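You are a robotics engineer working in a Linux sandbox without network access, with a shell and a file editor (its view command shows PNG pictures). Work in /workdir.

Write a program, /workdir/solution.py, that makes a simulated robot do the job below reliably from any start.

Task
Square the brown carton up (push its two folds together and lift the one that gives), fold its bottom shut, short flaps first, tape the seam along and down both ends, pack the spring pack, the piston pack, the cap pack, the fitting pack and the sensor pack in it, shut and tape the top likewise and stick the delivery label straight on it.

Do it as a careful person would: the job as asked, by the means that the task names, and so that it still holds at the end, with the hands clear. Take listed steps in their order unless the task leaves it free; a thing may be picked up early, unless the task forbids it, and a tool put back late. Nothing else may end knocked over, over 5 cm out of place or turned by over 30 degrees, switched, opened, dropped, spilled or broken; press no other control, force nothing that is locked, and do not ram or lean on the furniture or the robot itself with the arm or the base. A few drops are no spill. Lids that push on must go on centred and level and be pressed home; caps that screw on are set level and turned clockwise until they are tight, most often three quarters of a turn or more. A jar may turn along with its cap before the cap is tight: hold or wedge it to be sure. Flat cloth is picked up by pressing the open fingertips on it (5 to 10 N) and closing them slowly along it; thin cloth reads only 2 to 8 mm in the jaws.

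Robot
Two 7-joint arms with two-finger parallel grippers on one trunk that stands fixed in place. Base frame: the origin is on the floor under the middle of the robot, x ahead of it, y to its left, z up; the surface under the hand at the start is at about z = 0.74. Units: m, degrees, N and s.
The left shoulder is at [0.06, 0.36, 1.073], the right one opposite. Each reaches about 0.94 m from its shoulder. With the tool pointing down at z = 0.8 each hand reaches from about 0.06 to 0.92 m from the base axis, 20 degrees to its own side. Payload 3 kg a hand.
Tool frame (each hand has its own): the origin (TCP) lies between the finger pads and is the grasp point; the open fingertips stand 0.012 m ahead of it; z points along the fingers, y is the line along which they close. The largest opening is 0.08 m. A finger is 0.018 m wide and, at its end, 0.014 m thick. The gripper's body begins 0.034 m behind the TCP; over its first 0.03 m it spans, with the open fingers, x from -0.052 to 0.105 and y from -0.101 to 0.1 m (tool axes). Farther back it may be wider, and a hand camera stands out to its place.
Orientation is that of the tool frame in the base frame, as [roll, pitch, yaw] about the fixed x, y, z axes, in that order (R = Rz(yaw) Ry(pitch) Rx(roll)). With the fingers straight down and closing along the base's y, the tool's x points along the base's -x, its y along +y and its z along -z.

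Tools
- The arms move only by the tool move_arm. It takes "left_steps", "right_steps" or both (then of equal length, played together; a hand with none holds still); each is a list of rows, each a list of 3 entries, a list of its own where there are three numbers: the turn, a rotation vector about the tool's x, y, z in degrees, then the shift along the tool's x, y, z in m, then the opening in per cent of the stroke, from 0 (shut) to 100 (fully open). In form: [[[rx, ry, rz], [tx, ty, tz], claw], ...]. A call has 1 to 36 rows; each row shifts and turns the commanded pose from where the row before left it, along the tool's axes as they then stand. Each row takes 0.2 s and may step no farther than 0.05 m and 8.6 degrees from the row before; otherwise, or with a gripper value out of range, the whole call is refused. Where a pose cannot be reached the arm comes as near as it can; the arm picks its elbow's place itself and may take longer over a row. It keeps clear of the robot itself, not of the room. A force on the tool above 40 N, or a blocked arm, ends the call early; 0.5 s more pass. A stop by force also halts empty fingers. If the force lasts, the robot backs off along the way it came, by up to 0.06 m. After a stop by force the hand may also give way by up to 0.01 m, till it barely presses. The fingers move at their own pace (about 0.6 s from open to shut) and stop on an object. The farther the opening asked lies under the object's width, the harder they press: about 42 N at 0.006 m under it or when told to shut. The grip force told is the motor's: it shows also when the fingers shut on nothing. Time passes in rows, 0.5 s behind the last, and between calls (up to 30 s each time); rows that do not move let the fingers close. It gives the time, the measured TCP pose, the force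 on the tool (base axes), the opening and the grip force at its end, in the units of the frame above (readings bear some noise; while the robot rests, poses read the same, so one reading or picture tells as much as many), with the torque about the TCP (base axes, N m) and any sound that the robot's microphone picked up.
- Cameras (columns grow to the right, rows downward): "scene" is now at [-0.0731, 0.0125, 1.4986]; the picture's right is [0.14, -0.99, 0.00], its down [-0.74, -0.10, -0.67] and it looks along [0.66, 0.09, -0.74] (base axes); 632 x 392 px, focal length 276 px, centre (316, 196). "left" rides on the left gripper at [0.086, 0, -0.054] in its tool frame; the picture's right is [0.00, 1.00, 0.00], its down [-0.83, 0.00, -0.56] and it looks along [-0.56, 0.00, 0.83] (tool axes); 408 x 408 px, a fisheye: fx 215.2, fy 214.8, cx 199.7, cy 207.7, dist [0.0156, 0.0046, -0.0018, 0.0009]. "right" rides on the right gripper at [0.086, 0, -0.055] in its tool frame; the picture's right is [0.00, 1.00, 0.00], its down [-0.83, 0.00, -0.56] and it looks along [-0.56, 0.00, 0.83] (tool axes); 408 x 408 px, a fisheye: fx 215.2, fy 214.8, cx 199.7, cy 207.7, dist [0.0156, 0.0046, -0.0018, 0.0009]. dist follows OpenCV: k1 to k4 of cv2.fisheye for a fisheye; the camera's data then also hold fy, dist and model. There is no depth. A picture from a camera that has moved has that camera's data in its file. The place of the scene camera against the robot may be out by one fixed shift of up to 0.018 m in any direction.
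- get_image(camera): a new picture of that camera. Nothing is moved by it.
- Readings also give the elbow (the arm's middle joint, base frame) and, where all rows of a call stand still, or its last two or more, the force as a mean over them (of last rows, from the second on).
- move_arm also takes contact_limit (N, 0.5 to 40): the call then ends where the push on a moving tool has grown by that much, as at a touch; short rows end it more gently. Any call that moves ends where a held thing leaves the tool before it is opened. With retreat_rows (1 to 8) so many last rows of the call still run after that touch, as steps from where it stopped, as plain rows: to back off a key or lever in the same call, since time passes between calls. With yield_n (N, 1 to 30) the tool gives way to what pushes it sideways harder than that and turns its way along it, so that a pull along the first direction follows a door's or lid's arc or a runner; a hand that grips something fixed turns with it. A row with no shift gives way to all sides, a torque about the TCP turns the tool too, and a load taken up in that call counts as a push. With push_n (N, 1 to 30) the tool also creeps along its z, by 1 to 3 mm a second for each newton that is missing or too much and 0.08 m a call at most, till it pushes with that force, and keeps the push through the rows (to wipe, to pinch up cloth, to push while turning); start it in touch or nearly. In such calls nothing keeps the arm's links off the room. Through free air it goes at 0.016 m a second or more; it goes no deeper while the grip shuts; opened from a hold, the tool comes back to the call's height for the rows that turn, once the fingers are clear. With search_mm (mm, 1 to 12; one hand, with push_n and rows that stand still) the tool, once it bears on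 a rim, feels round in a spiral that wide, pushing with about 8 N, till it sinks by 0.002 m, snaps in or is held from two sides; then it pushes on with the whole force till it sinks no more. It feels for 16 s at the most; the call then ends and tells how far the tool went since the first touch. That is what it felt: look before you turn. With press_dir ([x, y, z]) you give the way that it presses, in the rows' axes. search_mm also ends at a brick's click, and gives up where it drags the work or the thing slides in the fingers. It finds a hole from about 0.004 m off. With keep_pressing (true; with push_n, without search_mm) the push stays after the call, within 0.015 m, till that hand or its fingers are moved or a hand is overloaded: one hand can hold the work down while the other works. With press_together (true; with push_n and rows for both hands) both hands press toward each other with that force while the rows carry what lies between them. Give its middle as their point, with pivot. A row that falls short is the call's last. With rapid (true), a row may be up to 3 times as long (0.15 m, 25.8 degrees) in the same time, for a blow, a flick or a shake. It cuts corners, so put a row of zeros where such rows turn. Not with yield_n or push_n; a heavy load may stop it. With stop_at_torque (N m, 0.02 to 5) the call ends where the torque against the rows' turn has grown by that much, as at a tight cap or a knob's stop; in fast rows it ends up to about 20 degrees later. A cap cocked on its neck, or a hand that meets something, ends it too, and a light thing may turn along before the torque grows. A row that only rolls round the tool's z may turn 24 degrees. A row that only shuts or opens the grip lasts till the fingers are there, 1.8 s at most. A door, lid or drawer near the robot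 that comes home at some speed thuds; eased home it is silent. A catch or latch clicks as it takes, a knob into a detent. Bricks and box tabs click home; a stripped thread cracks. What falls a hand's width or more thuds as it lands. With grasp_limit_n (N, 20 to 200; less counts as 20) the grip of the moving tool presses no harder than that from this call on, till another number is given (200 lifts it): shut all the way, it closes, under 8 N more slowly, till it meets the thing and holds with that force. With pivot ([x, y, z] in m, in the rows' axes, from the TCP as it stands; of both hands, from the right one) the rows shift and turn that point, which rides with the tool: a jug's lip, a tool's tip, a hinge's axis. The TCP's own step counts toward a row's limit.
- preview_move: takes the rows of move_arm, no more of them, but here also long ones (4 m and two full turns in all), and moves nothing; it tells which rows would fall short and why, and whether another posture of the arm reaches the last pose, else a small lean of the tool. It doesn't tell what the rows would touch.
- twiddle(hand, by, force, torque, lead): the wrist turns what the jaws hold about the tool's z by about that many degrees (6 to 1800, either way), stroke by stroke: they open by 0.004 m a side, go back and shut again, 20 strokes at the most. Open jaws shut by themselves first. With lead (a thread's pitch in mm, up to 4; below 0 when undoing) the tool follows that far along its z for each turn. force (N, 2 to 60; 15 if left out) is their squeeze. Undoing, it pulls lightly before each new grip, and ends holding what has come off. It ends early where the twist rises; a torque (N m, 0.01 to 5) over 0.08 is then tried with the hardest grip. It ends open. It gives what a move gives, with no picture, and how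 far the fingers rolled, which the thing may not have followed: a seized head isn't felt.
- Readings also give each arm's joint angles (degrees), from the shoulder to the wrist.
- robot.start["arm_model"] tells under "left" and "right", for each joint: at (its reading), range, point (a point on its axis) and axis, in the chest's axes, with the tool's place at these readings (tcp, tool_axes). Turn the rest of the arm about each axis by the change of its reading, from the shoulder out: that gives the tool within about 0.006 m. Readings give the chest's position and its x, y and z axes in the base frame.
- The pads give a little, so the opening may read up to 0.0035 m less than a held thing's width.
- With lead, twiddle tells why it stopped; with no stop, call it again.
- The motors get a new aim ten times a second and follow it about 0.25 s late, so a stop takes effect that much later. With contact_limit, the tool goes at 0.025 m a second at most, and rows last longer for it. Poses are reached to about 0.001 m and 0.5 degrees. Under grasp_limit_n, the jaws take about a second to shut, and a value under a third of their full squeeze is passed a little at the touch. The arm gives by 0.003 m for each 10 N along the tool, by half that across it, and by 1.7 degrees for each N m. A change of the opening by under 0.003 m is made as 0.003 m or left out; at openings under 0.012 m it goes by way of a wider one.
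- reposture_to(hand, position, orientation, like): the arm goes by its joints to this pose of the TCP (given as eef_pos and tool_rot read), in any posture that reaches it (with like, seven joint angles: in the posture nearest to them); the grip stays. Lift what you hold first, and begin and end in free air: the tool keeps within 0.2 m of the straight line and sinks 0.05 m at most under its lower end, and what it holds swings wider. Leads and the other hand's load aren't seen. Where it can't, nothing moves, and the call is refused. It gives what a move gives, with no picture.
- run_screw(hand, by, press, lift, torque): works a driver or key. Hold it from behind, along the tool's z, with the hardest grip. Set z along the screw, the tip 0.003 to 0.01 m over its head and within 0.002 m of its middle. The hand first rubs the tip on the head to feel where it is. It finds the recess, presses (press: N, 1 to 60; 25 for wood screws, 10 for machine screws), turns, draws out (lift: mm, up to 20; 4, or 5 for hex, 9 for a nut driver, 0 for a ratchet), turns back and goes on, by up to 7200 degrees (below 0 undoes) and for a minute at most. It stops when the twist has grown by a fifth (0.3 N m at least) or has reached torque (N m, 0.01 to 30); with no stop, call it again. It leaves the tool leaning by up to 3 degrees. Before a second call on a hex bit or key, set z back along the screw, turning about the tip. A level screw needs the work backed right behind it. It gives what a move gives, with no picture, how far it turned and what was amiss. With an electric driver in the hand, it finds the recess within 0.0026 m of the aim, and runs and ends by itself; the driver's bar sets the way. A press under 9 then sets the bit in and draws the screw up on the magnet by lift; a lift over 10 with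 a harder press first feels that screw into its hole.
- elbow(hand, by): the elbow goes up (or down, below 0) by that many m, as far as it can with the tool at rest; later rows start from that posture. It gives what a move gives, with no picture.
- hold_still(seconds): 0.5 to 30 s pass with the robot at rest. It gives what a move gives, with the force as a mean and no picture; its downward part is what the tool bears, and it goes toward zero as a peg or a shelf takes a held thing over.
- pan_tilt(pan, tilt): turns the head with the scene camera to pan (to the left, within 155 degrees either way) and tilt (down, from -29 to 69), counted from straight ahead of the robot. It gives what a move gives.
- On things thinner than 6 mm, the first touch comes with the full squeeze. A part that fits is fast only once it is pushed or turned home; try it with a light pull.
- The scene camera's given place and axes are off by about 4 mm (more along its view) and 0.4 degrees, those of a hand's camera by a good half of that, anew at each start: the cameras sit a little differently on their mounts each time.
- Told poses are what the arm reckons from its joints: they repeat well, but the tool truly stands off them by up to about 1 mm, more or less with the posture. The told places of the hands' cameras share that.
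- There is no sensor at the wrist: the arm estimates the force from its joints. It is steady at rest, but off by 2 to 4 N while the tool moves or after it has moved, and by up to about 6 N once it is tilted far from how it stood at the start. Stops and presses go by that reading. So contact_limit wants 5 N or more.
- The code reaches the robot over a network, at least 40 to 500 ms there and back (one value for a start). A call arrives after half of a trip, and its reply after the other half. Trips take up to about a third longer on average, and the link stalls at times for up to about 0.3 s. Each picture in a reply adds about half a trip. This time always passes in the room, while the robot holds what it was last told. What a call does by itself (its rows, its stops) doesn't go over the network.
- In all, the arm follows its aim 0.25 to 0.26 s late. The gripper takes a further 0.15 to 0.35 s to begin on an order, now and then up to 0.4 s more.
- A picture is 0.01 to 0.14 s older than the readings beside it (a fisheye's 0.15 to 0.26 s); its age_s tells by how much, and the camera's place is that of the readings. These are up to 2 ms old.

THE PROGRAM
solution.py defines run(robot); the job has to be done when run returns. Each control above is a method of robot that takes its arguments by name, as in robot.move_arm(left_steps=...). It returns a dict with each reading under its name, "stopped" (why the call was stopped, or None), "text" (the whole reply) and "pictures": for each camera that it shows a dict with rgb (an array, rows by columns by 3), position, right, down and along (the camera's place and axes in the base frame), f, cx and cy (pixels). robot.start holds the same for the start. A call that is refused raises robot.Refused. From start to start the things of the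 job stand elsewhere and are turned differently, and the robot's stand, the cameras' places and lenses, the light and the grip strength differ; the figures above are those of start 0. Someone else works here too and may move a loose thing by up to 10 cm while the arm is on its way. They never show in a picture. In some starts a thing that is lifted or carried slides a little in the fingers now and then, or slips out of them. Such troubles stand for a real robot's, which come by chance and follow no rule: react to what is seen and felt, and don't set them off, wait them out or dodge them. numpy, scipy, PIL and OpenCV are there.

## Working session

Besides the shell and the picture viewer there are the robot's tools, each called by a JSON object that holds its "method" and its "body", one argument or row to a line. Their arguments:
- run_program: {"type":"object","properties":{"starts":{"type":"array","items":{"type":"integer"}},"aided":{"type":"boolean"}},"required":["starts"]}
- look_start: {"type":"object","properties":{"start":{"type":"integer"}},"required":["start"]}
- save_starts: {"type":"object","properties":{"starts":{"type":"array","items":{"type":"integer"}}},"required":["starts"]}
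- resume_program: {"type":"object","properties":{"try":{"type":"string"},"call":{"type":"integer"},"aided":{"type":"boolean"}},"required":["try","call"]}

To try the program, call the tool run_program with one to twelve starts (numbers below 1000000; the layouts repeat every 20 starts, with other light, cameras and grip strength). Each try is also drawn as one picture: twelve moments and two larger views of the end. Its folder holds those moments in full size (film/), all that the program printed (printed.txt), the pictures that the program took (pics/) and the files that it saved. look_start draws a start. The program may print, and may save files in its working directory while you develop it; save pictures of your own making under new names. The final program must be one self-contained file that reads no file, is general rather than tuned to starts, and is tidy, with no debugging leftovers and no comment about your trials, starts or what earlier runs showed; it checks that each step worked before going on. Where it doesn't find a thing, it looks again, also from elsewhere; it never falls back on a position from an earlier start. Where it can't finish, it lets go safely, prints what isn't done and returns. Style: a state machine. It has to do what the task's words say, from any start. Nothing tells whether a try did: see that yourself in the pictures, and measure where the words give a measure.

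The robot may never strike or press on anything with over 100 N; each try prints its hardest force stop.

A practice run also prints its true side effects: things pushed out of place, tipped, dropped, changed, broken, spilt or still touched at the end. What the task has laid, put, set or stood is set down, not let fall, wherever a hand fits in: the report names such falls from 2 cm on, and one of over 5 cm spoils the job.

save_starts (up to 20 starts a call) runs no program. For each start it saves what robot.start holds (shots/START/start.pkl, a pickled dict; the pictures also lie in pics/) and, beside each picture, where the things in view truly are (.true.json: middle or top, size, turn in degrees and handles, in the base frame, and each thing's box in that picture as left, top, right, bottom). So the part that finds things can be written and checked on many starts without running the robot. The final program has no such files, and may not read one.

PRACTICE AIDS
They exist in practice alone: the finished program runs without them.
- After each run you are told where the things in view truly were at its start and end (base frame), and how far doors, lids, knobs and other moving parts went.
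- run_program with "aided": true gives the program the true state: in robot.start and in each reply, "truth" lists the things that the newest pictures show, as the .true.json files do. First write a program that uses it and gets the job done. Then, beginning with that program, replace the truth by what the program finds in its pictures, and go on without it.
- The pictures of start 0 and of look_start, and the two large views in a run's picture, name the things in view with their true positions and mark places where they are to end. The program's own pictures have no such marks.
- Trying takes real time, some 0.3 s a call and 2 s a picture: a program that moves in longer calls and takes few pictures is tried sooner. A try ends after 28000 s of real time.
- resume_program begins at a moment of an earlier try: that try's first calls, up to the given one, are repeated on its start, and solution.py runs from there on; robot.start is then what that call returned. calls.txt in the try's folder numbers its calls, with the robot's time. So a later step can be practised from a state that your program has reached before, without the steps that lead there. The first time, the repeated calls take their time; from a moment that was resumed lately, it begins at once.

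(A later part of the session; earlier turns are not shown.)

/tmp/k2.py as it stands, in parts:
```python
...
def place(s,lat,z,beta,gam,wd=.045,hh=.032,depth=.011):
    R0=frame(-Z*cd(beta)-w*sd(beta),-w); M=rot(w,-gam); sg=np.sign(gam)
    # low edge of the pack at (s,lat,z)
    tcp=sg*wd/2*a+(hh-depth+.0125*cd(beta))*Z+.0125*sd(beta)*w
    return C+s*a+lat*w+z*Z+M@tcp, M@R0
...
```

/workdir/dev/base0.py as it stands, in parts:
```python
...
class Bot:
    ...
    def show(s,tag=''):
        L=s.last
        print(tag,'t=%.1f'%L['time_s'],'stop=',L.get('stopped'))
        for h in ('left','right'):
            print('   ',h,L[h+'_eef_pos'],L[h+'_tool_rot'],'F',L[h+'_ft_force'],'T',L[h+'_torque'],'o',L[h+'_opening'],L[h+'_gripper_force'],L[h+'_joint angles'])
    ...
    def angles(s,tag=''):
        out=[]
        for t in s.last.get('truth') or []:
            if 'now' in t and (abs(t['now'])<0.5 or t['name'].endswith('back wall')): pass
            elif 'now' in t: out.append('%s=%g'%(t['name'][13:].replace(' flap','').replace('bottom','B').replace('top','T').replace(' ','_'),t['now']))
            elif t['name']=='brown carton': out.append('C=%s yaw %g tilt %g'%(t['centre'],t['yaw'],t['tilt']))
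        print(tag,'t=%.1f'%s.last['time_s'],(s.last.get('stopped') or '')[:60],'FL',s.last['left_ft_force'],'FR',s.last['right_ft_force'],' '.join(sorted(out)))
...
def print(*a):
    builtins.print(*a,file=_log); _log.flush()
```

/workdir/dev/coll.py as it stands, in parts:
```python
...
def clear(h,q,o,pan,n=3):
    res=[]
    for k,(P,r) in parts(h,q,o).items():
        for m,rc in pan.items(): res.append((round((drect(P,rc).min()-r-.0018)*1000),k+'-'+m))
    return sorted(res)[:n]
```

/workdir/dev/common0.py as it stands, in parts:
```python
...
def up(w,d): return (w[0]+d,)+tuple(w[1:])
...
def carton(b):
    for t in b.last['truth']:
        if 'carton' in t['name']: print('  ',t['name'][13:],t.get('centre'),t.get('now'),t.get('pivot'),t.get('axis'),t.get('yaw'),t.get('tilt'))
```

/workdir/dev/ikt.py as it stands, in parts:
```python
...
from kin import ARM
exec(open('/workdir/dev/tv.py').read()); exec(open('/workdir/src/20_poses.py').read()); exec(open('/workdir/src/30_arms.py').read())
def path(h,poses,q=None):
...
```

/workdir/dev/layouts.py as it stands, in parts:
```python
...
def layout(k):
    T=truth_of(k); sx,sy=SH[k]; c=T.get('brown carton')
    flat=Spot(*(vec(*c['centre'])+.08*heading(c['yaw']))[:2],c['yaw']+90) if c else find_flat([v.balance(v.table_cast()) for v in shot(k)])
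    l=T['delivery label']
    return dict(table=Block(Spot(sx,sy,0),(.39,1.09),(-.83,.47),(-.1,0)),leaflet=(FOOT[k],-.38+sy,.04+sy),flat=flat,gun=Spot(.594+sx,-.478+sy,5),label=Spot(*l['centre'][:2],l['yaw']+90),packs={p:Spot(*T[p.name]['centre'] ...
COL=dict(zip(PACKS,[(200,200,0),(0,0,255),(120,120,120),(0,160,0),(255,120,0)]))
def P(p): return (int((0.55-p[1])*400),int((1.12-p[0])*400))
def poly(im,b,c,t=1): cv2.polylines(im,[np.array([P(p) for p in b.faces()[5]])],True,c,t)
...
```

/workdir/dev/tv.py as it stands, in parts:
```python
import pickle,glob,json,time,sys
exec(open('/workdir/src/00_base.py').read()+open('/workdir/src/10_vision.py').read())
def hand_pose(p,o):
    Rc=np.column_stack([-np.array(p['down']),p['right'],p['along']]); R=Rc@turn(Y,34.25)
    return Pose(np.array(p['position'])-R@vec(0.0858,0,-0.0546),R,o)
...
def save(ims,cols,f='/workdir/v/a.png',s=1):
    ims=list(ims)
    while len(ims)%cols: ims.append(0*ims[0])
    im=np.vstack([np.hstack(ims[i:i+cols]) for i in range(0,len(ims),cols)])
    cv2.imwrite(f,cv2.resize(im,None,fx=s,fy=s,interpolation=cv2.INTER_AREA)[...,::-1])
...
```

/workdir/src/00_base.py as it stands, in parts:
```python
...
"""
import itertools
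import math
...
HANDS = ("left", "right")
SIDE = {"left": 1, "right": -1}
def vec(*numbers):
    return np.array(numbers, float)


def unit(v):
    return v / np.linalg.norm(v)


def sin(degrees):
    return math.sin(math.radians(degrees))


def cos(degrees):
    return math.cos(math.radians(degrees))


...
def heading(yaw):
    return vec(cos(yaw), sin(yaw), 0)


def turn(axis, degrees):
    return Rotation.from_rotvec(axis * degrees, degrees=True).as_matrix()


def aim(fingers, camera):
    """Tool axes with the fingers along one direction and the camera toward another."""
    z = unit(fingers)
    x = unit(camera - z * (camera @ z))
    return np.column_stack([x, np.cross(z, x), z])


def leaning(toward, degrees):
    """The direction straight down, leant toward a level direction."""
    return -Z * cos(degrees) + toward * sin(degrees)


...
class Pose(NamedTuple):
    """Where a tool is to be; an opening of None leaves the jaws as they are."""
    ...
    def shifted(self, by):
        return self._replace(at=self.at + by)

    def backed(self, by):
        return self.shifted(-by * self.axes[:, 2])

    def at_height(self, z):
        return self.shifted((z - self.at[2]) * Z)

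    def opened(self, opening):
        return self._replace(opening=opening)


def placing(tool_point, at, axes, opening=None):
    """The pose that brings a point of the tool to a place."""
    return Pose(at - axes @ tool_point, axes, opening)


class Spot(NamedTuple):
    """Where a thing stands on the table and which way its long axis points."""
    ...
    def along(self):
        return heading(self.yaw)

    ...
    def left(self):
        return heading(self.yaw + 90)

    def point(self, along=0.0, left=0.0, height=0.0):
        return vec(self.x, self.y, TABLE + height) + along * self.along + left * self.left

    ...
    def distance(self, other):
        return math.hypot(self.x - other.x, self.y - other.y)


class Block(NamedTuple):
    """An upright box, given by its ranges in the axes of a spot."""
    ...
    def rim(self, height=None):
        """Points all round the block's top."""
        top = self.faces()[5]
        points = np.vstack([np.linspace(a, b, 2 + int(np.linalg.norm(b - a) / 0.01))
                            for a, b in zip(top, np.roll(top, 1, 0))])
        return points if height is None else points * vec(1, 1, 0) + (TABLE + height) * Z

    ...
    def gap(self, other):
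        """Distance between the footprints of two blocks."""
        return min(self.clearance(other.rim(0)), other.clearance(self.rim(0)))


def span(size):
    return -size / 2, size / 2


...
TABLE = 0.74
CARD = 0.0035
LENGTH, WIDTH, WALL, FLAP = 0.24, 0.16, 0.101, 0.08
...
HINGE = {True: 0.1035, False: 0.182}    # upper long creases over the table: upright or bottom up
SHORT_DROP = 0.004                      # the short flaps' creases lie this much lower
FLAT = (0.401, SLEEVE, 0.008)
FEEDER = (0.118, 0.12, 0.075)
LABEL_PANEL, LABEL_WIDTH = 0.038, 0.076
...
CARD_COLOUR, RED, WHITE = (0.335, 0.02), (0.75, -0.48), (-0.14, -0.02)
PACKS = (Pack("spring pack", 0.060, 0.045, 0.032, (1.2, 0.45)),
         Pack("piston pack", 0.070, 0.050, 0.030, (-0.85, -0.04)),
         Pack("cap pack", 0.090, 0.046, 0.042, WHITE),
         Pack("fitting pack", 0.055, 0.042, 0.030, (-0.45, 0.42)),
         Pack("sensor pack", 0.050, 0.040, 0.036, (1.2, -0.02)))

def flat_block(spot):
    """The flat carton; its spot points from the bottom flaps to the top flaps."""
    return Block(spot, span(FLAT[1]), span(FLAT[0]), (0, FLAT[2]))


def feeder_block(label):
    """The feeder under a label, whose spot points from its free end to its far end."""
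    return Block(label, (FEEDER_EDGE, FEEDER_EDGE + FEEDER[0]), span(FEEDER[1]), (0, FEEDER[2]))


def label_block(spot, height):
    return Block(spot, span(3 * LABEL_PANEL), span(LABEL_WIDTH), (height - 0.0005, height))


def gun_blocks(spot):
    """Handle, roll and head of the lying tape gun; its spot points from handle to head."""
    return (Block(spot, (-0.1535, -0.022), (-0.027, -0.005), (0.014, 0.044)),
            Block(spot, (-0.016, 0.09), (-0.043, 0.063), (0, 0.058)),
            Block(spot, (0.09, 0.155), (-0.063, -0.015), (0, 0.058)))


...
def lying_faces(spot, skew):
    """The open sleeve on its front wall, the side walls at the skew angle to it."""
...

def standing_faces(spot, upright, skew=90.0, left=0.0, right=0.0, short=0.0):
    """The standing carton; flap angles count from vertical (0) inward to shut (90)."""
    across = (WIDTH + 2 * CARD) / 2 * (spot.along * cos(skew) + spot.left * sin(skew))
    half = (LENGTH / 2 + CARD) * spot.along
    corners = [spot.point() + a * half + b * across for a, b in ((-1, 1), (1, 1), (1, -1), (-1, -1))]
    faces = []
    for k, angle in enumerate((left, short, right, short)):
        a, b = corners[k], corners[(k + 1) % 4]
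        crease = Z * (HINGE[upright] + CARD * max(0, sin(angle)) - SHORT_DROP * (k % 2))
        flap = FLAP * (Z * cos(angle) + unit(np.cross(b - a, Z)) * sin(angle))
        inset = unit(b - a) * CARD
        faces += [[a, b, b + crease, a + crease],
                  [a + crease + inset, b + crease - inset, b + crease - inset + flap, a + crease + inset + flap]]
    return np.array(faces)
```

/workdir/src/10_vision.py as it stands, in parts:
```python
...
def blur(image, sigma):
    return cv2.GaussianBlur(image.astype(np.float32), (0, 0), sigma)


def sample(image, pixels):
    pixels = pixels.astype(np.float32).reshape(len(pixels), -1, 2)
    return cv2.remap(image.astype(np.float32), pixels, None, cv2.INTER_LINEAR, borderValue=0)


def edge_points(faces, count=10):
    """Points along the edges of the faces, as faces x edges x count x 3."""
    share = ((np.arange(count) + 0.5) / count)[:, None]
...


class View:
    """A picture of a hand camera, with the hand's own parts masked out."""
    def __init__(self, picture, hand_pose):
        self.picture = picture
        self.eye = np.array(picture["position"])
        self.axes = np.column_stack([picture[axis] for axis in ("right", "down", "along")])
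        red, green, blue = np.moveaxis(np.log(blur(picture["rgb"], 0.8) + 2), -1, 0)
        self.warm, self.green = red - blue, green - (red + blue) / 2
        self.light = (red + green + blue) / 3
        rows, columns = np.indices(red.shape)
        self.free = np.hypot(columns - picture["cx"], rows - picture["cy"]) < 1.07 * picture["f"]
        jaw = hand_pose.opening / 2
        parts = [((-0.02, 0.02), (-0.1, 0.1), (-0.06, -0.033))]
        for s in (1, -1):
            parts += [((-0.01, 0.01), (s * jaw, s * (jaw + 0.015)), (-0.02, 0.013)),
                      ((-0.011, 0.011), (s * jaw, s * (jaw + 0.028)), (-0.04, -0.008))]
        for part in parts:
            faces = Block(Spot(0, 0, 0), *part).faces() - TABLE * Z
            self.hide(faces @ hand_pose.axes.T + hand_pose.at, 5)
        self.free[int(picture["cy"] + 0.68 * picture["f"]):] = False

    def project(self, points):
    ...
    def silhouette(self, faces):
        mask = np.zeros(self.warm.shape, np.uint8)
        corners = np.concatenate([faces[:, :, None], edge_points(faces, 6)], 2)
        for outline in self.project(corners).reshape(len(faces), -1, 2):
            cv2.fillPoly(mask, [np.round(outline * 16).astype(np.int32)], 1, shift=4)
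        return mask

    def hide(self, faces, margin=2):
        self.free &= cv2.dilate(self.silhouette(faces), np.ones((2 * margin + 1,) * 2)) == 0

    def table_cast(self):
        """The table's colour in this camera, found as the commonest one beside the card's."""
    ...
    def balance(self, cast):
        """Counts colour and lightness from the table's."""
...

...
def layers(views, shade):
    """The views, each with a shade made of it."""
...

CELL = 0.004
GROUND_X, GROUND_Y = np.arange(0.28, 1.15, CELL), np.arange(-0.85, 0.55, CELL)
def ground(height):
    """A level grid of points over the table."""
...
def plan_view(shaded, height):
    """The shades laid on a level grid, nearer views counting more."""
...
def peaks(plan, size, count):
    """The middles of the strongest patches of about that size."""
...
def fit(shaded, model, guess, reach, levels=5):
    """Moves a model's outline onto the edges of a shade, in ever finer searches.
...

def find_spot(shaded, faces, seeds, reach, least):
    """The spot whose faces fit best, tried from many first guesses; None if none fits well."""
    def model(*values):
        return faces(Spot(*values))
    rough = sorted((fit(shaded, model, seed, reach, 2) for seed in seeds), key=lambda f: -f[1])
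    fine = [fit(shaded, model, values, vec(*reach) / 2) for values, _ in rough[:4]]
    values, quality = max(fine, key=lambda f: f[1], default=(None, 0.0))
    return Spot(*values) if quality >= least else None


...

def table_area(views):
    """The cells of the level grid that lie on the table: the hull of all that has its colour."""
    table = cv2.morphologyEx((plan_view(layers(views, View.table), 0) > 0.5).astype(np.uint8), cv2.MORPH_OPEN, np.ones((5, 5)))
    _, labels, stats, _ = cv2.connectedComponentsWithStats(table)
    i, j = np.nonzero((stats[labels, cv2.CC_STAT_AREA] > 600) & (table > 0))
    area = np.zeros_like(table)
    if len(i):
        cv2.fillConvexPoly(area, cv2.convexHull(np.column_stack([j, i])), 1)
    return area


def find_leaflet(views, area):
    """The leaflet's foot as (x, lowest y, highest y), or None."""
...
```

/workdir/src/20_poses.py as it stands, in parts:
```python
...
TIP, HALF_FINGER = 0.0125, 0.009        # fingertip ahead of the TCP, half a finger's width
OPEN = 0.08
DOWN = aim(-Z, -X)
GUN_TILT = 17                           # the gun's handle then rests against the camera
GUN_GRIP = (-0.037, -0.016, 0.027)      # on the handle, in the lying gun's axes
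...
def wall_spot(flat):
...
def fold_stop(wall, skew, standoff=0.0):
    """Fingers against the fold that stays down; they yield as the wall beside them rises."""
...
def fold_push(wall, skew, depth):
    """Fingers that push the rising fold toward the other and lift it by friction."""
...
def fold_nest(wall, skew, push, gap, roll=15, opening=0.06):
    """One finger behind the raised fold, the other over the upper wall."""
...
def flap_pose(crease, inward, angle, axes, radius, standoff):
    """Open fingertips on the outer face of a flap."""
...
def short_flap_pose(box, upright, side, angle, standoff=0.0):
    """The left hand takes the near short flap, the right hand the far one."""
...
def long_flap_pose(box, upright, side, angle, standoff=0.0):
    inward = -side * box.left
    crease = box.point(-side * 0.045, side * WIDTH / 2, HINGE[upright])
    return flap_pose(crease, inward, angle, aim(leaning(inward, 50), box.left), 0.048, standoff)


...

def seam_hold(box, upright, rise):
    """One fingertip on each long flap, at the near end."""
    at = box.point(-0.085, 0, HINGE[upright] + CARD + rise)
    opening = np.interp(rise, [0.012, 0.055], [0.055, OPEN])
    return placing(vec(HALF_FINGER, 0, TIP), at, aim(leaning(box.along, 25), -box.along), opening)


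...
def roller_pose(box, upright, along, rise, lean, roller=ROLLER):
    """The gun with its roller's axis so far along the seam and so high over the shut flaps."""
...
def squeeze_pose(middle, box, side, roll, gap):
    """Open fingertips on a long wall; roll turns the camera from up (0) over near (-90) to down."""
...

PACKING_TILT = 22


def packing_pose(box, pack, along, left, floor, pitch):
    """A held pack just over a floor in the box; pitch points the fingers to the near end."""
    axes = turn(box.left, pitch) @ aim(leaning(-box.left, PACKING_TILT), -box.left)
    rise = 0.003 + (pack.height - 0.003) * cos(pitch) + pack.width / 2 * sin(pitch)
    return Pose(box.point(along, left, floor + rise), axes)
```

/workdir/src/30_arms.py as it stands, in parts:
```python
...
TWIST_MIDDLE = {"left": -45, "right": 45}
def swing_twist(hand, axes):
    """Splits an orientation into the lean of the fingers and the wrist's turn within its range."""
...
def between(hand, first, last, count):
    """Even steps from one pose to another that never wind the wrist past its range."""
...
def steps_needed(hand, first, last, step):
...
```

```bash
cd /workdir
python3 - <<'EOF'
s=open('/workdir/src/20_poses.py').read()
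s=s.replace('''    return flap_pose(crease, inward, angle, aim(leaning(inward, 50), box.left), 0.048, standoff)''','''    return flap_pose(crease, inward, angle, aim(leaning(inward, 47), box.left), 0.048, standoff)''')
s=s.replace('''    at = box.point(-0.085, 0, HINGE[upright] + CARD + rise)''','''    at = box.point(-0.078, 0, HINGE[upright] + CARD + rise)''').replace('aim(leaning(box.along, 25), -box.along), opening)','aim(leaning(box.along, 20), -box.along), opening)')
s=s.replace('''def seam_hold(''','''def hug_pose(box, upright, side, gap):
    """The sides of the open fingers against a long wall, just under its crease."""
    at = box.point(0, side * (WIDTH / 2 + CARD + gap), HINGE[upright] - 0.02)
    return placing(vec(-HALF_FINGER, 0, 0.01), at, aim(leaning(-side * box.left, 9), side * box.left), OPEN)


def seam_hold(''')
s=s.replace('''PACKING_TILT = 22

''','''def pack_grasp(pack, spot, turned, tilt):
    """Jaws on a pack's upper edge; turned by 0 or 180 they take it across its width."""
    camera = heading(spot.yaw + turned)
    size = pack.length if turned % 180 else pack.width
    return Pose(spot.point(0, 0, pack.height - GRASP_DEPTH), aim(leaning(camera, tilt), camera), min(OPEN, size + 0.018))

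''').replace('''OPEN = 0.08
''','''OPEN = 0.08
GRASP_DEPTH, PACKING_TILT = 0.003, 22   # tilted so, the hand's camera clears the box's wall
''').replace('(pack.height - 0.003) * cos(pitch)','(pack.height - GRASP_DEPTH) * cos(pitch)')
s+='''def label_jaw(label, height, forward, up, slope, opening):
    """The lower fingertip at a place counted from the label's first fold; the fingers slope down."""
    axes = aim(leaning(label.along, 90 - slope), label.left)
    at = label.point(forward - LABEL_PANEL / 2, 0, height + up)
    return placing(vec(0, math.copysign(opening / 2, -axes[2, 1]), TIP), at, axes, opening)


def label_press(label, height, along):
    """Two fingertips side by side on the label, the hand leaning over its far end."""
    return placing(vec(HALF_FINGER, 0, TIP), label.point(along, 0, height),
                   aim(leaning(-label.along, 25), label.along), 0.03)


'''
open('/workdir/src/20_poses.py','w').write(s)
EOF
cat >> src/30_arms.py <<'EOF'
def row(first, last):
    """The row of move_arm that leads from one pose to the next."""
    return [Rotation.from_matrix(first.axes.T @ last.axes).as_rotvec(degrees=True).tolist(),
            ((last.at - first.at) @ first.axes).tolist(), float(np.clip(100 * last.opening / OPEN, 0, 100))]


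def deviation(first, last):
    turned = Rotation.from_matrix(first.axes.T @ last.axes).magnitude()
    return np.linalg.norm(first.at - last.at), math.degrees(turned)


class Trouble(Exception):
    """A step did not go as it should."""


class Arms:
    """Leads the hands through poses and keeps track of where they were last told to be."""

    def __init__(self, robot):
        self.robot, self.reading = robot, robot.start
        self.aims = {hand: self.pose(hand) for hand in HANDS}
        self.easy_posture = {hand: self.reading[f"{hand}_joint angles"] for hand in HANDS}
        self.casts = {}

    def pose(self, hand):
        axes = Rotation.from_euler("xyz", self.reading[f"{hand}_tool_rot"], degrees=True).as_matrix()
        return Pose(vec(*self.reading[f"{hand}_eef_pos"]), axes, self.reading[f"{hand}_opening"])

    def force(self, hand):
        return vec(*self.reading[f"{hand}_ft_force"])

    def opening(self, hand):
        return self.reading[f"{hand}_opening"]

    def resync(self, hand):
        self.aims[hand] = self.pose(hand).opened(self.aims[hand].opening)

    def move(self, ways, step=0.045, **options):
        """Plays equally long lists of poses, given by hand. True if a contact limit ended it."""
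        hands, stations = list(ways), list(zip(*ways.values()))
        while stations:
            steps = [tuple(self.aims[hand] for hand in hands)]
            for station in stations:
                legs = list(zip(hands, steps[-1], station))
                count = max(steps_needed(*leg, step * 1.01) for leg in legs)
                steps += zip(*(between(*leg, count) for leg in legs))
            if self.play(dict(zip(hands, zip(*steps[:37]))), options):
                return True
            stations = steps[37:]
        return False

    def lead(self, hand, *poses, **options):
        return self.move({hand: poses}, **options)

    def lead_both(self, way, **options):
        """Plays the poses that a function gives for the left (1) and the right (-1) side."""
        return self.move({hand: way(SIDE[hand]) for hand in HANDS}, **options)

    def play(self, ways, options):
        rows = {f"{hand}_steps": [row(*leg) for leg in zip(way, way[1:])] for hand, way in ways.items()}
        self.aims.update({hand: way[-1] for hand, way in ways.items()})
        self.reading = self.robot.move_arm(**rows, **options)
        stop = self.reading["stopped"]
        short = [hand for hand in ways if any(f"{hand} hand out of reach" in key for key in self.reading)]
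        misses = {hand: deviation(self.aims[hand], self.pose(hand)) for hand in HANDS}
        for hand, (shift, turned) in misses.items():
            strayed = np.linalg.norm(self.force(hand)) < 4 + 1000 * max(0, shift - 0.004) and (shift > 0.003 or turned > 2.5)
            if stop or hand in short or strayed:
                self.resync(hand)
        if stop and ("contact_limit" not in options or "left the tool" in stop):
            raise Trouble(stop)
        if not stop and any(misses[hand][0] > 0.02 or misses[hand][1] > 8 for hand in ways):
            raise Trouble("a hand did not get to its pose")
        return bool(stop)

    def jaws(self, hands, opening, force=200):
        """Opens or shuts the jaws and waits till they are there or hold something."""
        for _ in range(3):
            self.move({hand: [self.aims[hand].opened(opening)] * 3 for hand in hands}, grasp_limit_n=force)
            if all(abs(self.opening(hand) - opening) < 0.002 and opening > 0
                   or self.reading[f"{hand}_gripper_force"] > 12 for hand in hands):
                return

    def grip(self, hands, size, tolerance, force=200):
        self.jaws(hands, 0.0, force)
        if any(abs(self.opening(hand) - size) > tolerance for hand in hands):
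            raise Trouble("the jaws did not close on what they were to hold")

    def ease(self, hand):
        """Brings an arm whose joints have drifted back to a plain, elbow-up posture."""
        joints = self.reading[f"{hand}_joint angles"]
        if abs(joints[2]) < 40 and abs(joints[4]) < 100 and joints[5] > 5:
            return
        try:
            self.reading = self.robot.reposture_to(
                hand=hand, position=self.reading[f"{hand}_eef_pos"],
                orientation=self.reading[f"{hand}_tool_rot"], like=self.easy_posture[hand])
        except self.robot.Refused:
            self.reading = self.robot.elbow(hand=hand, by=0.15)
        self.resync(hand)

    def look(self, *hands):
        """A view from each of the hands, in which the other hand is masked as well."""
        self.move({hand: [self.aims[hand]] for hand in hands})
        views = []
        for hand in hands:
            view = View(self.robot.get_image(camera=hand)["pictures"][hand], self.pose(hand))
            view.hide(hand_faces(self.pose(HANDS[1 - HANDS.index(hand)]), HAND_PARTS))
            if hand not in self.casts:
                self.casts[hand] = view.table_cast()
            views.append(view.balance(self.casts[hand]))
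        return views


EOF
python3 - <<'EOF'
s=open('/workdir/src/00_base.py').read()
s=s.replace('''def flat_block(spot):''','''# Ranges in the tool's axes: body, cable block, camera and its bracket, flange, wrist.
HAND_PARTS = (((-0.019, 0.019), (-0.101, 0.101), (-0.1, -0.034)),
              ((-0.052, -0.028), (-0.017, 0.017), (-0.078, -0.042)),
              ((0.078, 0.107), (-0.014, 0.014), (-0.077, -0.047)),
              ((0.02, 0.08), (-0.008, 0.008), (-0.09, -0.07)),
              ((-0.04, 0.04), (-0.04, 0.04), (-0.16, -0.105)),
              ((-0.05, 0.05), (-0.05, 0.05), (-0.26, -0.16)))


def finger_parts(opening):
    return [part for s in (1, -1) for part in (
        ((-0.009, 0.009), (s * opening / 2, s * (opening / 2 + 0.014)), (-0.02, 0.0125)),
        ((-0.01, 0.01), (s * opening / 2, s * (opening / 2 + 0.026)), (-0.04, -0.012)))]


def hand_faces(pose, parts):
    faces = np.vstack([Block(Spot(0, 0, 0), *part).faces() for part in parts]) - TABLE * Z
    return faces @ pose.axes.T + pose.at


def flat_block(spot):''')
s=s.replace('''def gun_blocks(spot):''','''def leaflet_blocks(foot, right, left):
    """The leaflet leans back from its foot; steps stand in for its slope."""
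    return [Block(Spot(foot, 0, 0), (0.37 * low, 0.2), (right, left), (0, low + 0.03)) for low in np.arange(0, 0.26, 0.03)]


def gun_blocks(spot):''')
a=s.index('def standing_faces(')
s=s[:a]+'''class Standing(NamedTuple):
    """The standing carton; flap angles count from vertical (0) inward to shut (90)."""
    spot: Spot
    upright: bool
    skew: float = 90.0
    left: float = 0.0
    right: float = 0.0
    short: float = 0.0

    def faces(self):
        spot = self.spot
        across = (WIDTH / 2 + CARD) * (spot.along * cos(self.skew) + spot.left * sin(self.skew))
        half = (LENGTH / 2 + CARD) * spot.along
        corners = [spot.point() + a * half + b * across for a, b in ((-1, 1), (1, 1), (1, -1), (-1, -1))]
        faces = []
        for k, angle in enumerate((self.left, self.short, self.right, self.short)):
            a, b = corners[k], corners[(k + 1) % 4]
            edge = unit(b - a)
            crease = Z * (HINGE[self.upright] + CARD * max(0, sin(angle)) - SHORT_DROP * (k % 2))
            flap = FLAP * (Z * cos(angle) + vec(edge[1], -edge[0], 0) * sin(angle))
            first, last = a + crease + CARD * edge, b + crease - CARD * edge
            faces += [[a, b, b + crease, a + crease], [first, last, last + flap, first + flap]]
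        return np.array(faces)


def bounds(spot, faces):
    """The block, in the axes of a spot, that holds all the faces."""
    local = spot.local(faces.reshape(-1, 3))
    return Block(spot, *zip(local.min(0), local.max(0)))


'''
open('/workdir/src/00_base.py','w').write(s)
s=open('/workdir/src/10_vision.py').read()
a=s.index('        jaw = hand_pose.opening / 2'); b=s.index('        self.free[int(picture')
s=s[:a]+'''        self.hide(hand_faces(hand_pose, finger_parts(hand_pose.opening) + [HAND_PARTS[0]]), 6)
'''+s[b:]
s=s.replace('''        for outline in self.project(corners).reshape(len(faces), -1, 2):
''','''        ahead = ((faces - self.eye) @ self.axes[:, 2] > 0).any(1)
        for outline in self.project(corners).reshape(len(faces), -1, 2)[ahead]:
''')
a=s.index('def find_spot('); b=s.index('def table_area(')
s=s[:a]+'''def search(shaded, model, seeds, reach):
    """The best fit from many first guesses."""
    rough = sorted((fit(shaded, model, seed, reach, 2) for seed in seeds), key=lambda f: -f[1])
    fine = [fit(shaded, model, values, vec(*reach) / 2) for values, _ in rough[:4]]
    return max(fine, key=lambda f: f[1], default=(None, 0.0))


def find_spot(shaded, faces, guess, seeds, reach, least=0.6):
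    """The spot whose faces fit: near the guess if that fits well, else anywhere, else None."""
    def model(*values):
        return faces(Spot(*values))
    best = search(shaded, model, [guess] if guess else [], reach)
    if best[1] < 0.8:
        best = max(best, search(shaded, model, seeds(), reach), key=lambda f: f[1])
    return Spot(*best[0]) if best[1] >= least else None


def find_flat(views, guess=None):
    card = layers(views, View.card)

    def seeds():
        return [(x, y, yaw) for x, y in peaks(plan_view(card, FLAT[2]), 0.3, 1) for yaw in range(-45, 46, 15)]
    return find_spot(card, lambda s: flat_block(s).faces(), guess, seeds, (0.045, 0.045, 10))


def find_gun(views, guess=None):
    red = layers(views, View.red)

    def seeds():
        return [(x - 0.037 * cos(yaw), y - 0.037 * sin(yaw), yaw)
                for x, y in peaks(plan_view(red, 0.05), 0.05, 3) for yaw in range(-180, 180, 30)]
    return find_spot(red, gun_faces, guess, seeds, (0.02, 0.02, 18))


def find_label(views, allowed, guess=None):
    """The label on its feeder: a bright sheet with a dark surround."""
    bright = layers(views, View.bright)

    def seeds():
        surround = blur(plan_view(layers(views, View.dark), FEEDER[2]), 8)
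        plan = np.sqrt(blur(plan_view(bright, FEEDER[2]), 6) * surround) * allowed
        return [(x + dx, y, yaw) for x, y in peaks(plan, 0.08, 2) for dx in (-0.03, 0) for yaw in (-30, 0, 30)]
    return find_spot(bright, lambda s: label_block(s, FEEDER[2]).faces(), guess, seeds, (0.025, 0.025, 18))


def find_pack(views, pack, allowed, guess=None, base=0.0):
    patches = layers(views, lambda view: view.pack(pack.colour))

    def seeds():
        places = peaks(plan_view(patches, base + 0.7 * pack.height) * allowed, pack.length, 3)
        return [(x, y, yaw) for x, y in places for yaw in range(0, 180, 30)]
    return find_spot(patches, lambda s: pack.block(s, base).faces(), guess, seeds, (0.018, 0.018, 18))


def find_carton(views, faces, guess, angles, spread):
    """Fits the opened carton: its spot and some angles. Returns both and the fit's quality."""
    card = layers(views, View.card)

    def model(x, y, yaw, *values):
        return faces(Spot(x, y, yaw), *values)
    reach = vec(0.024, 0.024, 8, *spread)
    best = search(card, model, [(*guess, *angles)], reach)
    if best[1] < 0.75:
        seeds = [(x, y, guess.yaw + turned, *angles) for x, y in peaks(plan_view(card, 0.09), 0.2, 1)
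                 for turned in range(-75, 90, 15)]
        best = max(best, search(card, model, seeds, 2 * reach), key=lambda f: f[1])
    values, quality = fit(card, model, best[0], reach / 4)
    return Spot(*values[:3]), values[3:], quality


'''+s[b:]
open('/workdir/src/10_vision.py','w').write(s)
EOF
cat > src/40_scene.py <<'EOF'
# ---------------------------------------------------------------- planning

SHOULDER = {hand: vec(0.06, 0.36 * SIDE[hand], 1.073) for hand in HANDS}
WRIST, ARM_REACH = 0.207, 0.795         # wrist behind the TCP, and its reach from the shoulder


@functools.lru_cache
def hand_points(opening):
    """Points along the edges of all parts of a hand, in the tool's axes."""
    faces = hand_faces(Pose(vec(0, 0, 0), np.eye(3)), list(HAND_PARTS) + finger_parts(opening)).reshape(-1, 6, 4, 3)
    edges = [np.linspace(a, b, 2 + int(np.linalg.norm(b - a) / 0.02))
             for face in faces[:, :4].reshape(-1, 4, 3) for a, b in zip(face, np.roll(face, 1, 0))]
    return np.unique(np.vstack(edges).round(4), axis=0)


def clearance(points, blocks):
    return min((block.clearance(points) for block in blocks), default=1.0)


def hand_clearance(pose, blocks):
    opening = OPEN if pose.opening is None else round(pose.opening, 3)
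    return clearance(hand_points(opening) @ pose.axes.T + pose.at, blocks)


def reach_margin(hand, pose):
    """How far the wrist stays inside its reach; none if it would have to turn too far."""
    wrist = pose.backed(WRIST).at - SHOULDER[hand]
    twist = swing_twist(hand, pose.axes)[3] - math.degrees(math.atan2(wrist[1], wrist[0]))
    return ARM_REACH - np.linalg.norm(wrist) if abs(twist - TWIST_MIDDLE[hand]) < 155 else -1.0


def safest(options, margins, cost, enough):
    """Of the options whose margins all suffice the cheapest, else the one that lacks least."""
    best, best_margin = None, -math.inf
    for option in sorted(options, key=cost):
        margin = enough
        for value in margins(option):
            margin = min(margin, value)
            if margin <= best_margin:
                break
        else:
            best, best_margin = option, margin
            if margin >= enough:
                break
    return best, best_margin


def spots(xs, ys, yaws):
    return [Spot(*values) for values in itertools.product(xs, ys, yaws)]


class Scene:
    """Where the things on the table were last seen, and where there is room to work."""

    def __init__(self):
        self.area = self.leaflet = self.gun = self.label = None
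        self.packs = dict.fromkeys(PACKS)       # those that are not yet packed
        self.carton = None                      # its spot and its faces

    def survey(self, views):
        """Finds the table, the leaflet and the flat carton; True if they are all there."""
        area = table_area(views)
        self.leaflet, flat = find_leaflet(views, area), find_flat(views)
        if not self.leaflet or not flat:
            return False
        self.area = area * (GROUND_X[:, None] < self.leaflet[0])
        self.carton = flat, flat_block(flat).faces()
        return True

    def update(self, views):
        """Finds the loose things anew and returns the packs that the views show."""
        views = [copy.copy(view) for view in views]

        def hide(faces):
            for view in views:
                view.hide(faces)
        self.gun = find_gun(views, self.gun) or self.gun
        for block in gun_blocks(self.gun) if self.gun else ():
            hide(block.faces())
        self.label = find_label(views, self.area, self.label) or self.label
        for block in self.feeder_blocks():
            hide(block.faces())
        hide(self.carton[1])
        seen = []
        for pack in sorted(self.packs, key=lambda p: p.colour == WHITE):
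            spot = find_pack(views, pack, self.area, self.packs[pack])
            if spot and self.table_margin(spot.point()[None]) > 0:
                self.packs[pack] = spot
                hide(pack.block(spot).faces())
                seen.append(pack)
        return seen

    def table_margin(self, points):
        """How far the points stay inside the table's usable part."""
        inside = cv2.distanceTransform(self.area.astype(np.uint8), cv2.DIST_L2, 3) * CELL
        cells = (points[:, 1::-1] - (GROUND_Y[0], GROUND_X[0])) / CELL
        return sample(inside, cells).min()

    def feeder_blocks(self):
        return [feeder_block(self.label), label_block(self.label, FEEDER[2])] if self.label else []

    def fixtures(self):
        """What has to stay in its place."""
        return self.feeder_blocks() + list(gun_blocks(self.gun)) + leaflet_blocks(*self.leaflet)

    def obstacles(self, but=None):
        packs = [pack.block(spot) for pack, spot in self.packs.items() if spot and pack != but]
        return packs + [bounds(*self.carton)] + self.fixtures()

    def opening_spot(self):
        """Where the flat carton has room to be opened."""
        fixtures, now = self.fixtures(), self.carton[0]

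        def margins(flat):
            wall = wall_spot(flat)
            yield self.table_margin(wall.point()[None]) - 0.07
            yield reach_margin("left", fold_stop(wall, 2))
            yield clearance(flat_block(flat).rim(0), fixtures)
            yield clearance(edge_points(lying_faces(wall, 122)).reshape(-1, 3), fixtures)
            for pose in (fold_push(wall, 2, -0.008), fold_nest(wall, 10, -0.02, 0.012), fold_stop(wall, 88, 0.01)):
                yield hand_clearance(pose, fixtures) + 0.004
        options = spots(np.arange(0.56, 0.72, 0.01), np.arange(-0.36, -0.04, 0.01), (0, -8, 8))
        return safest(options, margins, lambda s: abs(s.x - 0.59) + abs(s.y - now.y) + 0.003 * abs(s.yaw), 0.015)[0]

    def work_spot(self):
        """Where the standing carton is folded, turned over and packed."""
        fixtures = self.fixtures()

        def margins(box):
            yield self.table_margin(box.point()[None]) - 0.08
            yield reach_margin("left", packing_pose(box, PACKS[0], -0.04, -0.015, 0.007, 0)) - 0.012
            yield clearance(Standing(box, True, left=-45, right=-45).faces().reshape(-1, 3), fixtures) - 0.01
            for side in (1, -1):
                for pose in (squeeze_pose(box.point(-0.045, 0, 0.165), box, side, -180, 0.015),
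                             squeeze_pose(box.point(0.05, 0, 0.168), box, side, -90, 0.015),
                             squeeze_pose(box.point(0.045, 0, 0.092), box, side, 0, 0.015),
                             long_flap_pose(box, True, side, -42, 0.02), short_flap_pose(box, True, side, 0, 0.012)):
                    yield hand_clearance(pose, fixtures) + 0.005
        options = spots(np.arange(0.55, 0.67, 0.01), np.arange(-0.3, -0.04, 0.01), (0,))
        return safest(options, margins, lambda s: s.distance(Spot(0.58, -0.18, 0)), 0.015)[0]

    def taping_spot(self):
        """Where the gun gets at both ends; the nearer the robot, the more the box has to turn."""
        fixtures = self.fixtures()

        def margins(box):
            yield self.table_margin(box.point(-0.078)[None]) - 0.01
            yield clearance(Standing(box, True, 90, 90, 90, 90).faces().reshape(-1, 3), fixtures) - 0.03
            far = roller_pose(box, True, 0.145, -0.055, 8)
            yield reach_margin("right", far)
            yield hand_clearance(far, leaflet_blocks(*self.leaflet)) + 0.005
            yield clearance(box.point(0.245, 0, 0.145)[None], fixtures) + 0.005
        options = [Spot(x, y, np.interp(x, [0.53, 0.65], [28, 16]))
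                   for x in np.arange(0.53, 0.66, 0.01) for y in np.arange(-0.26, -0.1, 0.01)]
        return safest(options, margins, lambda s: s.distance(Spot(0.6, -0.2, 0)), 0.015)[0]

    def work_zones(self):
        """The room that the carton and the hands at work on it will take up."""
        now, flat, work = self.carton[0], self.opening_spot(), self.work_spot()
        way = [flat_block(Spot(*values)) for values in np.linspace(now, flat, 4)[1:]]
        return way + [Block(flat, (-0.135, 0.135), (-0.25, 0.255), (0, 0.001)),
                      Block(self.taping_spot(), (-0.17, 0.19), span(0.23), (0, 0.001)),
                      Block(work, (-0.17, 0.19), span(0.28), (0, 0.2))]

    def grasp(self, pack, spot, blocks, for_packing):
        """The best way to take a pack, as (turn, tilt), or None."""
        def margins(option):
            pose = pack_grasp(pack, spot, *option)
            yield reach_margin("left", pose)
            yield hand_clearance(pose, blocks)

        def cost(option):
            twist = swing_twist("left", pack_grasp(pack, spot, *option).axes)[3]
            return abs(option[1] - 10) + 30 * (option[0] % 180 > 0) + abs(twist) / 10
        turns = (0, 180) if for_packing or pack.length > 0.07 else (0, 90, 180, 270)
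        tilts = (PACKING_TILT,) if for_packing else (0, PACKING_TILT, 40, -20)
        option, margin = safest(itertools.product(turns, tilts), margins, cost, 0.008)
        return option if margin > 0.003 else None

    def staging_spot(self, pack, grasp, zones):
        """A place outside the zones from which the pack can be packed, or None."""
        now, blocks = self.packs[pack], self.obstacles(pack)
        later = self.blocks_at_packing(pack) + zones[-1:]

        def margins(spot):
            block, pose = pack.block(spot), pack_grasp(pack, spot, *grasp)
            yield min(zone.gap(block) for zone in zones)
            yield min(other.gap(block) for other in blocks) - 0.015
            yield self.table_margin(block.rim()) - 0.01
            yield reach_margin("left", pose)
            yield hand_clearance(pose, blocks)
            yield 1.0 if self.grasp(pack, spot, later, True) else -1.0
        places = [s for s in spots(np.arange(0.38, 0.86, 0.02), np.arange(-0.05, 0.5, 0.02), (0,))
                  if clearance(s.point()[None], zones + blocks) > 0.025 and self.table_margin(s.point()[None]) > 0.03]
        options = [s._replace(yaw=now.yaw + turned) for s in places for turned in range(-180, 180, 45)]
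        spot, margin = safest(options, margins, lambda s: s.distance(now) + abs(s.yaw - now.yaw) / 1500, 0.01)
        return spot if margin > 0.003 else None

    def blocks_at_packing(self, pack):
        """What will stand on the table when it is the pack's turn, but for the box."""
        later = PACKS[PACKS.index(pack) + 1:]
        return [p.block(spot) for p, spot in self.packs.items() if p in later] + self.fixtures()

    def in_the_way(self, pack, zones):
        spot = self.packs[pack]
        return (any(zone.gap(pack.block(spot)) < 0 for zone in zones)
                or not self.grasp(pack, spot, self.blocks_at_packing(pack) + zones[-1:], True))

    def drag(self, pack):
        """Fingertips on a hemmed-in pack and the shift that draws it into the open, or None."""
        spot, blocks = self.packs[pack], self.obstacles(pack)

        def margins(option):
            pose, shift = option
            block = pack.block(Spot(*(spot.point() + shift)[:2], spot.yaw))
            yield min(reach_margin("left", pose), reach_margin("left", pose.shifted(shift)) - 0.02) + 0.02
            yield self.table_margin(block.rim())
            yield min(fixture.gap(block) for fixture in self.fixtures()) - 0.01
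            yield min(other.gap(block) for other in blocks) / 3 + 0.016
            yield min(hand_clearance(p, blocks) for p in (pose, pose.shifted(shift))) + 0.012
        options = [(Pose(spot.point(0, 0, pack.height) + 0.005 * heading(way),
                         aim(leaning(heading(camera), 8), heading(camera)), 0.004).backed(TIP), 0.055 * heading(way))
                   for way in range(0, 360, 30) for camera in range(0, 360, 45)]
        option, margin = safest(options, margins, lambda o: o[1][0], 0.03)
        return option if margin > 0.012 else None

    def route(self, hand, start, goal, load=0.0):
        """Up, across over all that stands on the table, and down; a load hangs so far below."""
        blocks = self.obstacles()
        for height in np.arange(max(start.at[2], goal.at[2]), 1.17, 0.02):
            way = [start.at_height(height), goal.at_height(height)]
            poses = between(hand, *way, 12)
            below = np.array([p.at + 0.05 * heading(a) - load * Z for p in poses for a in range(0, 360, 45)])
            if min(hand_clearance(p, blocks) for p in poses) > 0.015 and (not load or clearance(below, blocks) > 0.01):
                break
        return way + [goal]


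EOF
sed -i 's/^import itertools/import copy\nimport functools\nimport itertools/' src/00_base.py
sed -i 's/        self.free &= cv2.dilate(self.silhouette(faces), np.ones((2 \* margin + 1,) \* 2)) == 0/        self.free = self.free \& (cv2.dilate(self.silhouette(faces), np.ones((2 * margin + 1,) * 2)) == 0)/' src/10_vision.py
cat > dev/plant.py <<'EOF'
__name__='x'
exec(open('/workdir/dev/layouts.py').read())
for f in ('20_poses','30_arms','40_scene'): exec(open(f'/workdir/src/{f}.py').read())
def scene(L):
    s=Scene(); s.leaflet=L['leaflet']; s.gun=L['gun']; s.label=L['label']; s.packs=dict(L['packs']); s.carton=(L['flat'],flat_block(L['flat']).faces())
    t=L['table']; g=ground(0); loc=t.spot.local(g)
    s.area=((loc[...,0]>t.along[0])&(loc[...,1]>t.left[0])&(loc[...,1]<t.left[1])&(g[...,0]<s.leaflet[0])).astype(np.uint8)
    return s
_safest=safest; M=[]
def safest(*a):
    r=_safest(*a); M.append(r[1]); return r
ims=[]
for k in (map(int,sys.argv[1:]) if sys.argv[1:] else range(20)):
    L=layout(k); s=scene(L); t0=time.time(); M.clear()
    o,w,t=s.opening_spot(),s.work_spot(),s.taping_spot(); print(k,*[np.round(x,2) for x in (o,w,t)],np.round(M,3),'%.1fs'%(time.time()-t0),end=' ')
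    im=plan(k,L); zones=s.work_zones()
    for z in zones[3:]: poly(im,z,(255,150,255))
    for it in range(12):
        todo=[p for p in s.packs if s.in_the_way(p,zones)]
        if not todo: break
        for p in todo:
            g=s.grasp(p,s.packs[p],s.obstacles(p),False); to=g and s.staging_spot(p,g,zones)
            if to: print(p.name[:3],g,end=' '); break
        else:
            for p in todo:
                d=s.drag(p)
                if d: to=Spot(*(s.packs[p].point()+d[1])[:2],s.packs[p].yaw); print('DRAG',p.name[:3],end=' '); break
            else: print('STUCK',[p.name for p in todo],end=' '); break
        cv2.line(im,P(s.packs[p].point()),P(to.point()),COL[p]); s.packs[p]=to
    for p,sp in s.packs.items(): cv2.fillPoly(im,[np.array([P(q) for q in p.block(sp).faces()[5]])],COL[p])
    print('%.1fs'%(time.time()-t0)); ims.append(im)
save(ims,4,s=.85)
EOF
time python3 dev/plant.py
```

```text
0 [ 0.59 -0.16  0.  ] [ 0.58 -0.18  0.  ] [ 0.6 -0.2 21. ] [ 0.004 -1.012  0.015] 3.6s spr (270, 0) fit (0, 22) sen (270, 22) DRAG cap DRAG cap cap (180, 0) 18.6s
1 [ 0.63 -0.26  0.  ] [ 0.58 -0.18  0.  ] [ 0.64 -0.2  17.  ] [ 0.015 -1.012  0.015] 0.3s spr (180, 0) fit (180, 0) DRAG cap spr (270, 0) DRAG cap cap (0, 0) STUCK ['sensor pack'] 7.9s
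2 [ 0.59 -0.21  0.  ] [ 0.58 -0.18  0.  ] [ 0.6 -0.2 21. ] [ 0.015 -1.012  0.015] 0.2s spr (180, 0) fit (180, 0) sen (180, 22) DRAG cap pis (270, 40) DRAG cap 17.4s
3 [ 0.63 -0.21  0.  ] [ 0.58 -0.18  0.  ] [ 0.64 -0.2  17.  ] [ 0.015 -1.012  0.015] 0.2s spr (180, 0) STUCK ['sensor pack'] 0.9s
4 [ 0.59 -0.11  0.  ] [ 0.58 -0.18  0.  ] [ 0.6 -0.2 21. ] [ 0.015 -1.012  0.015] 0.3s spr (180, 0) 1.3s
5 [ 0.56 -0.25 -8.  ] [ 0.58 -0.18  0.  ] [ 0.6 -0.2 21. ] [ 0.011 -1.012  0.015] 2.4s spr (0, 0) fit (90, 0) sen (90, 0) fit (90, 0) STUCK ['cap pack'] 15.4s
6 [ 0.59 -0.31  0.  ] [ 0.58 -0.18  0.  ] [ 0.6 -0.2 21. ] [ 0.015 -1.012  0.015] 0.2s spr (180, 0) DRAG cap DRAG pis pis (270, 0) DRAG cap cap (180, 0) STUCK ['fitting pack'] 12.0s
7 [ 0.58 -0.21  0.  ] [ 0.58 -0.18  0.  ] [ 0.53 -0.2  28.  ] [ 0.004 -1.012  0.015] 3.0s fit (0, 0) sen (270, 22) DRAG cap cap (180, 0) 14.8s
8 [ 0.59 -0.28 -8.  ] [ 0.58 -0.18  0.  ] [ 0.6 -0.2 21. ] [ 0.015 -1.012  0.015] 0.3s fit (180, 22) sen (0, 0) DRAG cap cap (0, 22) 19.6s
9 [ 0.59 -0.21  0.  ] [ 0.58 -0.18  0.  ] [ 0.6 -0.2 21. ] [ 0.015 -1.012  0.015] 0.4s spr (180, 0) sen (0, 22) 4.8s
10 [ 0.56 -0.15 -8.  ] [ 0.58 -0.18  0.  ] [ 0.6 -0.2 21. ] [ 0.015 -1.012  0.015] 1.3s pis (0, 0) cap (0, 0) sen (180, 22) DRAG spr spr (0, 0) 9.1s
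11 [ 0.59 -0.3   0.  ] [ 0.58 -0.18  0.  ] [ 0.6 -0.2 21. ] [ 0.015 -1.012  0.015] 0.2s spr (0, 0) DRAG cap cap (180, 0) STUCK ['fitting pack'] 5.6s
12 [ 0.59 -0.16  8.  ] [ 0.58 -0.18  0.  ] [ 0.55 -0.2  26.  ] [ 0.004 -1.012  0.015] 2.0s pis (0, 22) fit (270, 22) 7.2s
13 [ 0.59 -0.21  0.  ] [ 0.58 -0.18  0.  ] [ 0.6 -0.2 21. ] [ 0.015 -1.012  0.015] 0.3s sen (180, 0) DRAG cap 4.0s
14 [ 0.56 -0.21  8.  ] [ 0.58 -0.18  0.  ] [ 0.6 -0.2 21. ] [ 0.008 -1.012  0.015] 2.3s spr (180, 0) sen (0, 0) DRAG cap cap (180, 22) 19.3s
15 [ 0.59 -0.21  0.  ] [ 0.58 -0.18  0.  ] [ 0.6 -0.2 21. ] [ 0.015 -1.012  0.015] 0.3s spr (180, 0) fit (180, 0) DRAG cap DRAG sen sen (270, 0) 6.7s
16 [ 0.59 -0.26  0.  ] [ 0.58 -0.18  0.  ] [ 0.6 -0.2 21. ] [ 0.015 -1.012  0.015] 0.2s spr (180, 0) pis (0, 40) fit (90, 40) sen (180, 22) 10.0s
17 [ 0.59 -0.16  0.  ] [ 0.58 -0.18  0.  ] [ 0.6 -0.2 21. ] [ 0.015 -1.012  0.015] 0.3s spr (0, 0) fit (0, 0) sen (0, 22) DRAG cap 8.3s
18 [ 0.59 -0.16  0.  ] [ 0.58 -0.18  0.  ] [ 0.6 -0.2 21. ] [ 0.015 -1.012  0.015] 0.2s spr (0, 0) sen (270, 22) DRAG cap spr (270, 0) 4.4s
19 [ 0.59 -0.26  0.  ] [ 0.58 -0.18  0.  ] [ 0.6 -0.2 21. ] [ 0.015 -1.012  0.015] 0.3s spr (270, 0) sen (90, 22) 6.1s
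real	3m15.644s
user	3m15.383s
sys	0m0.276s
```

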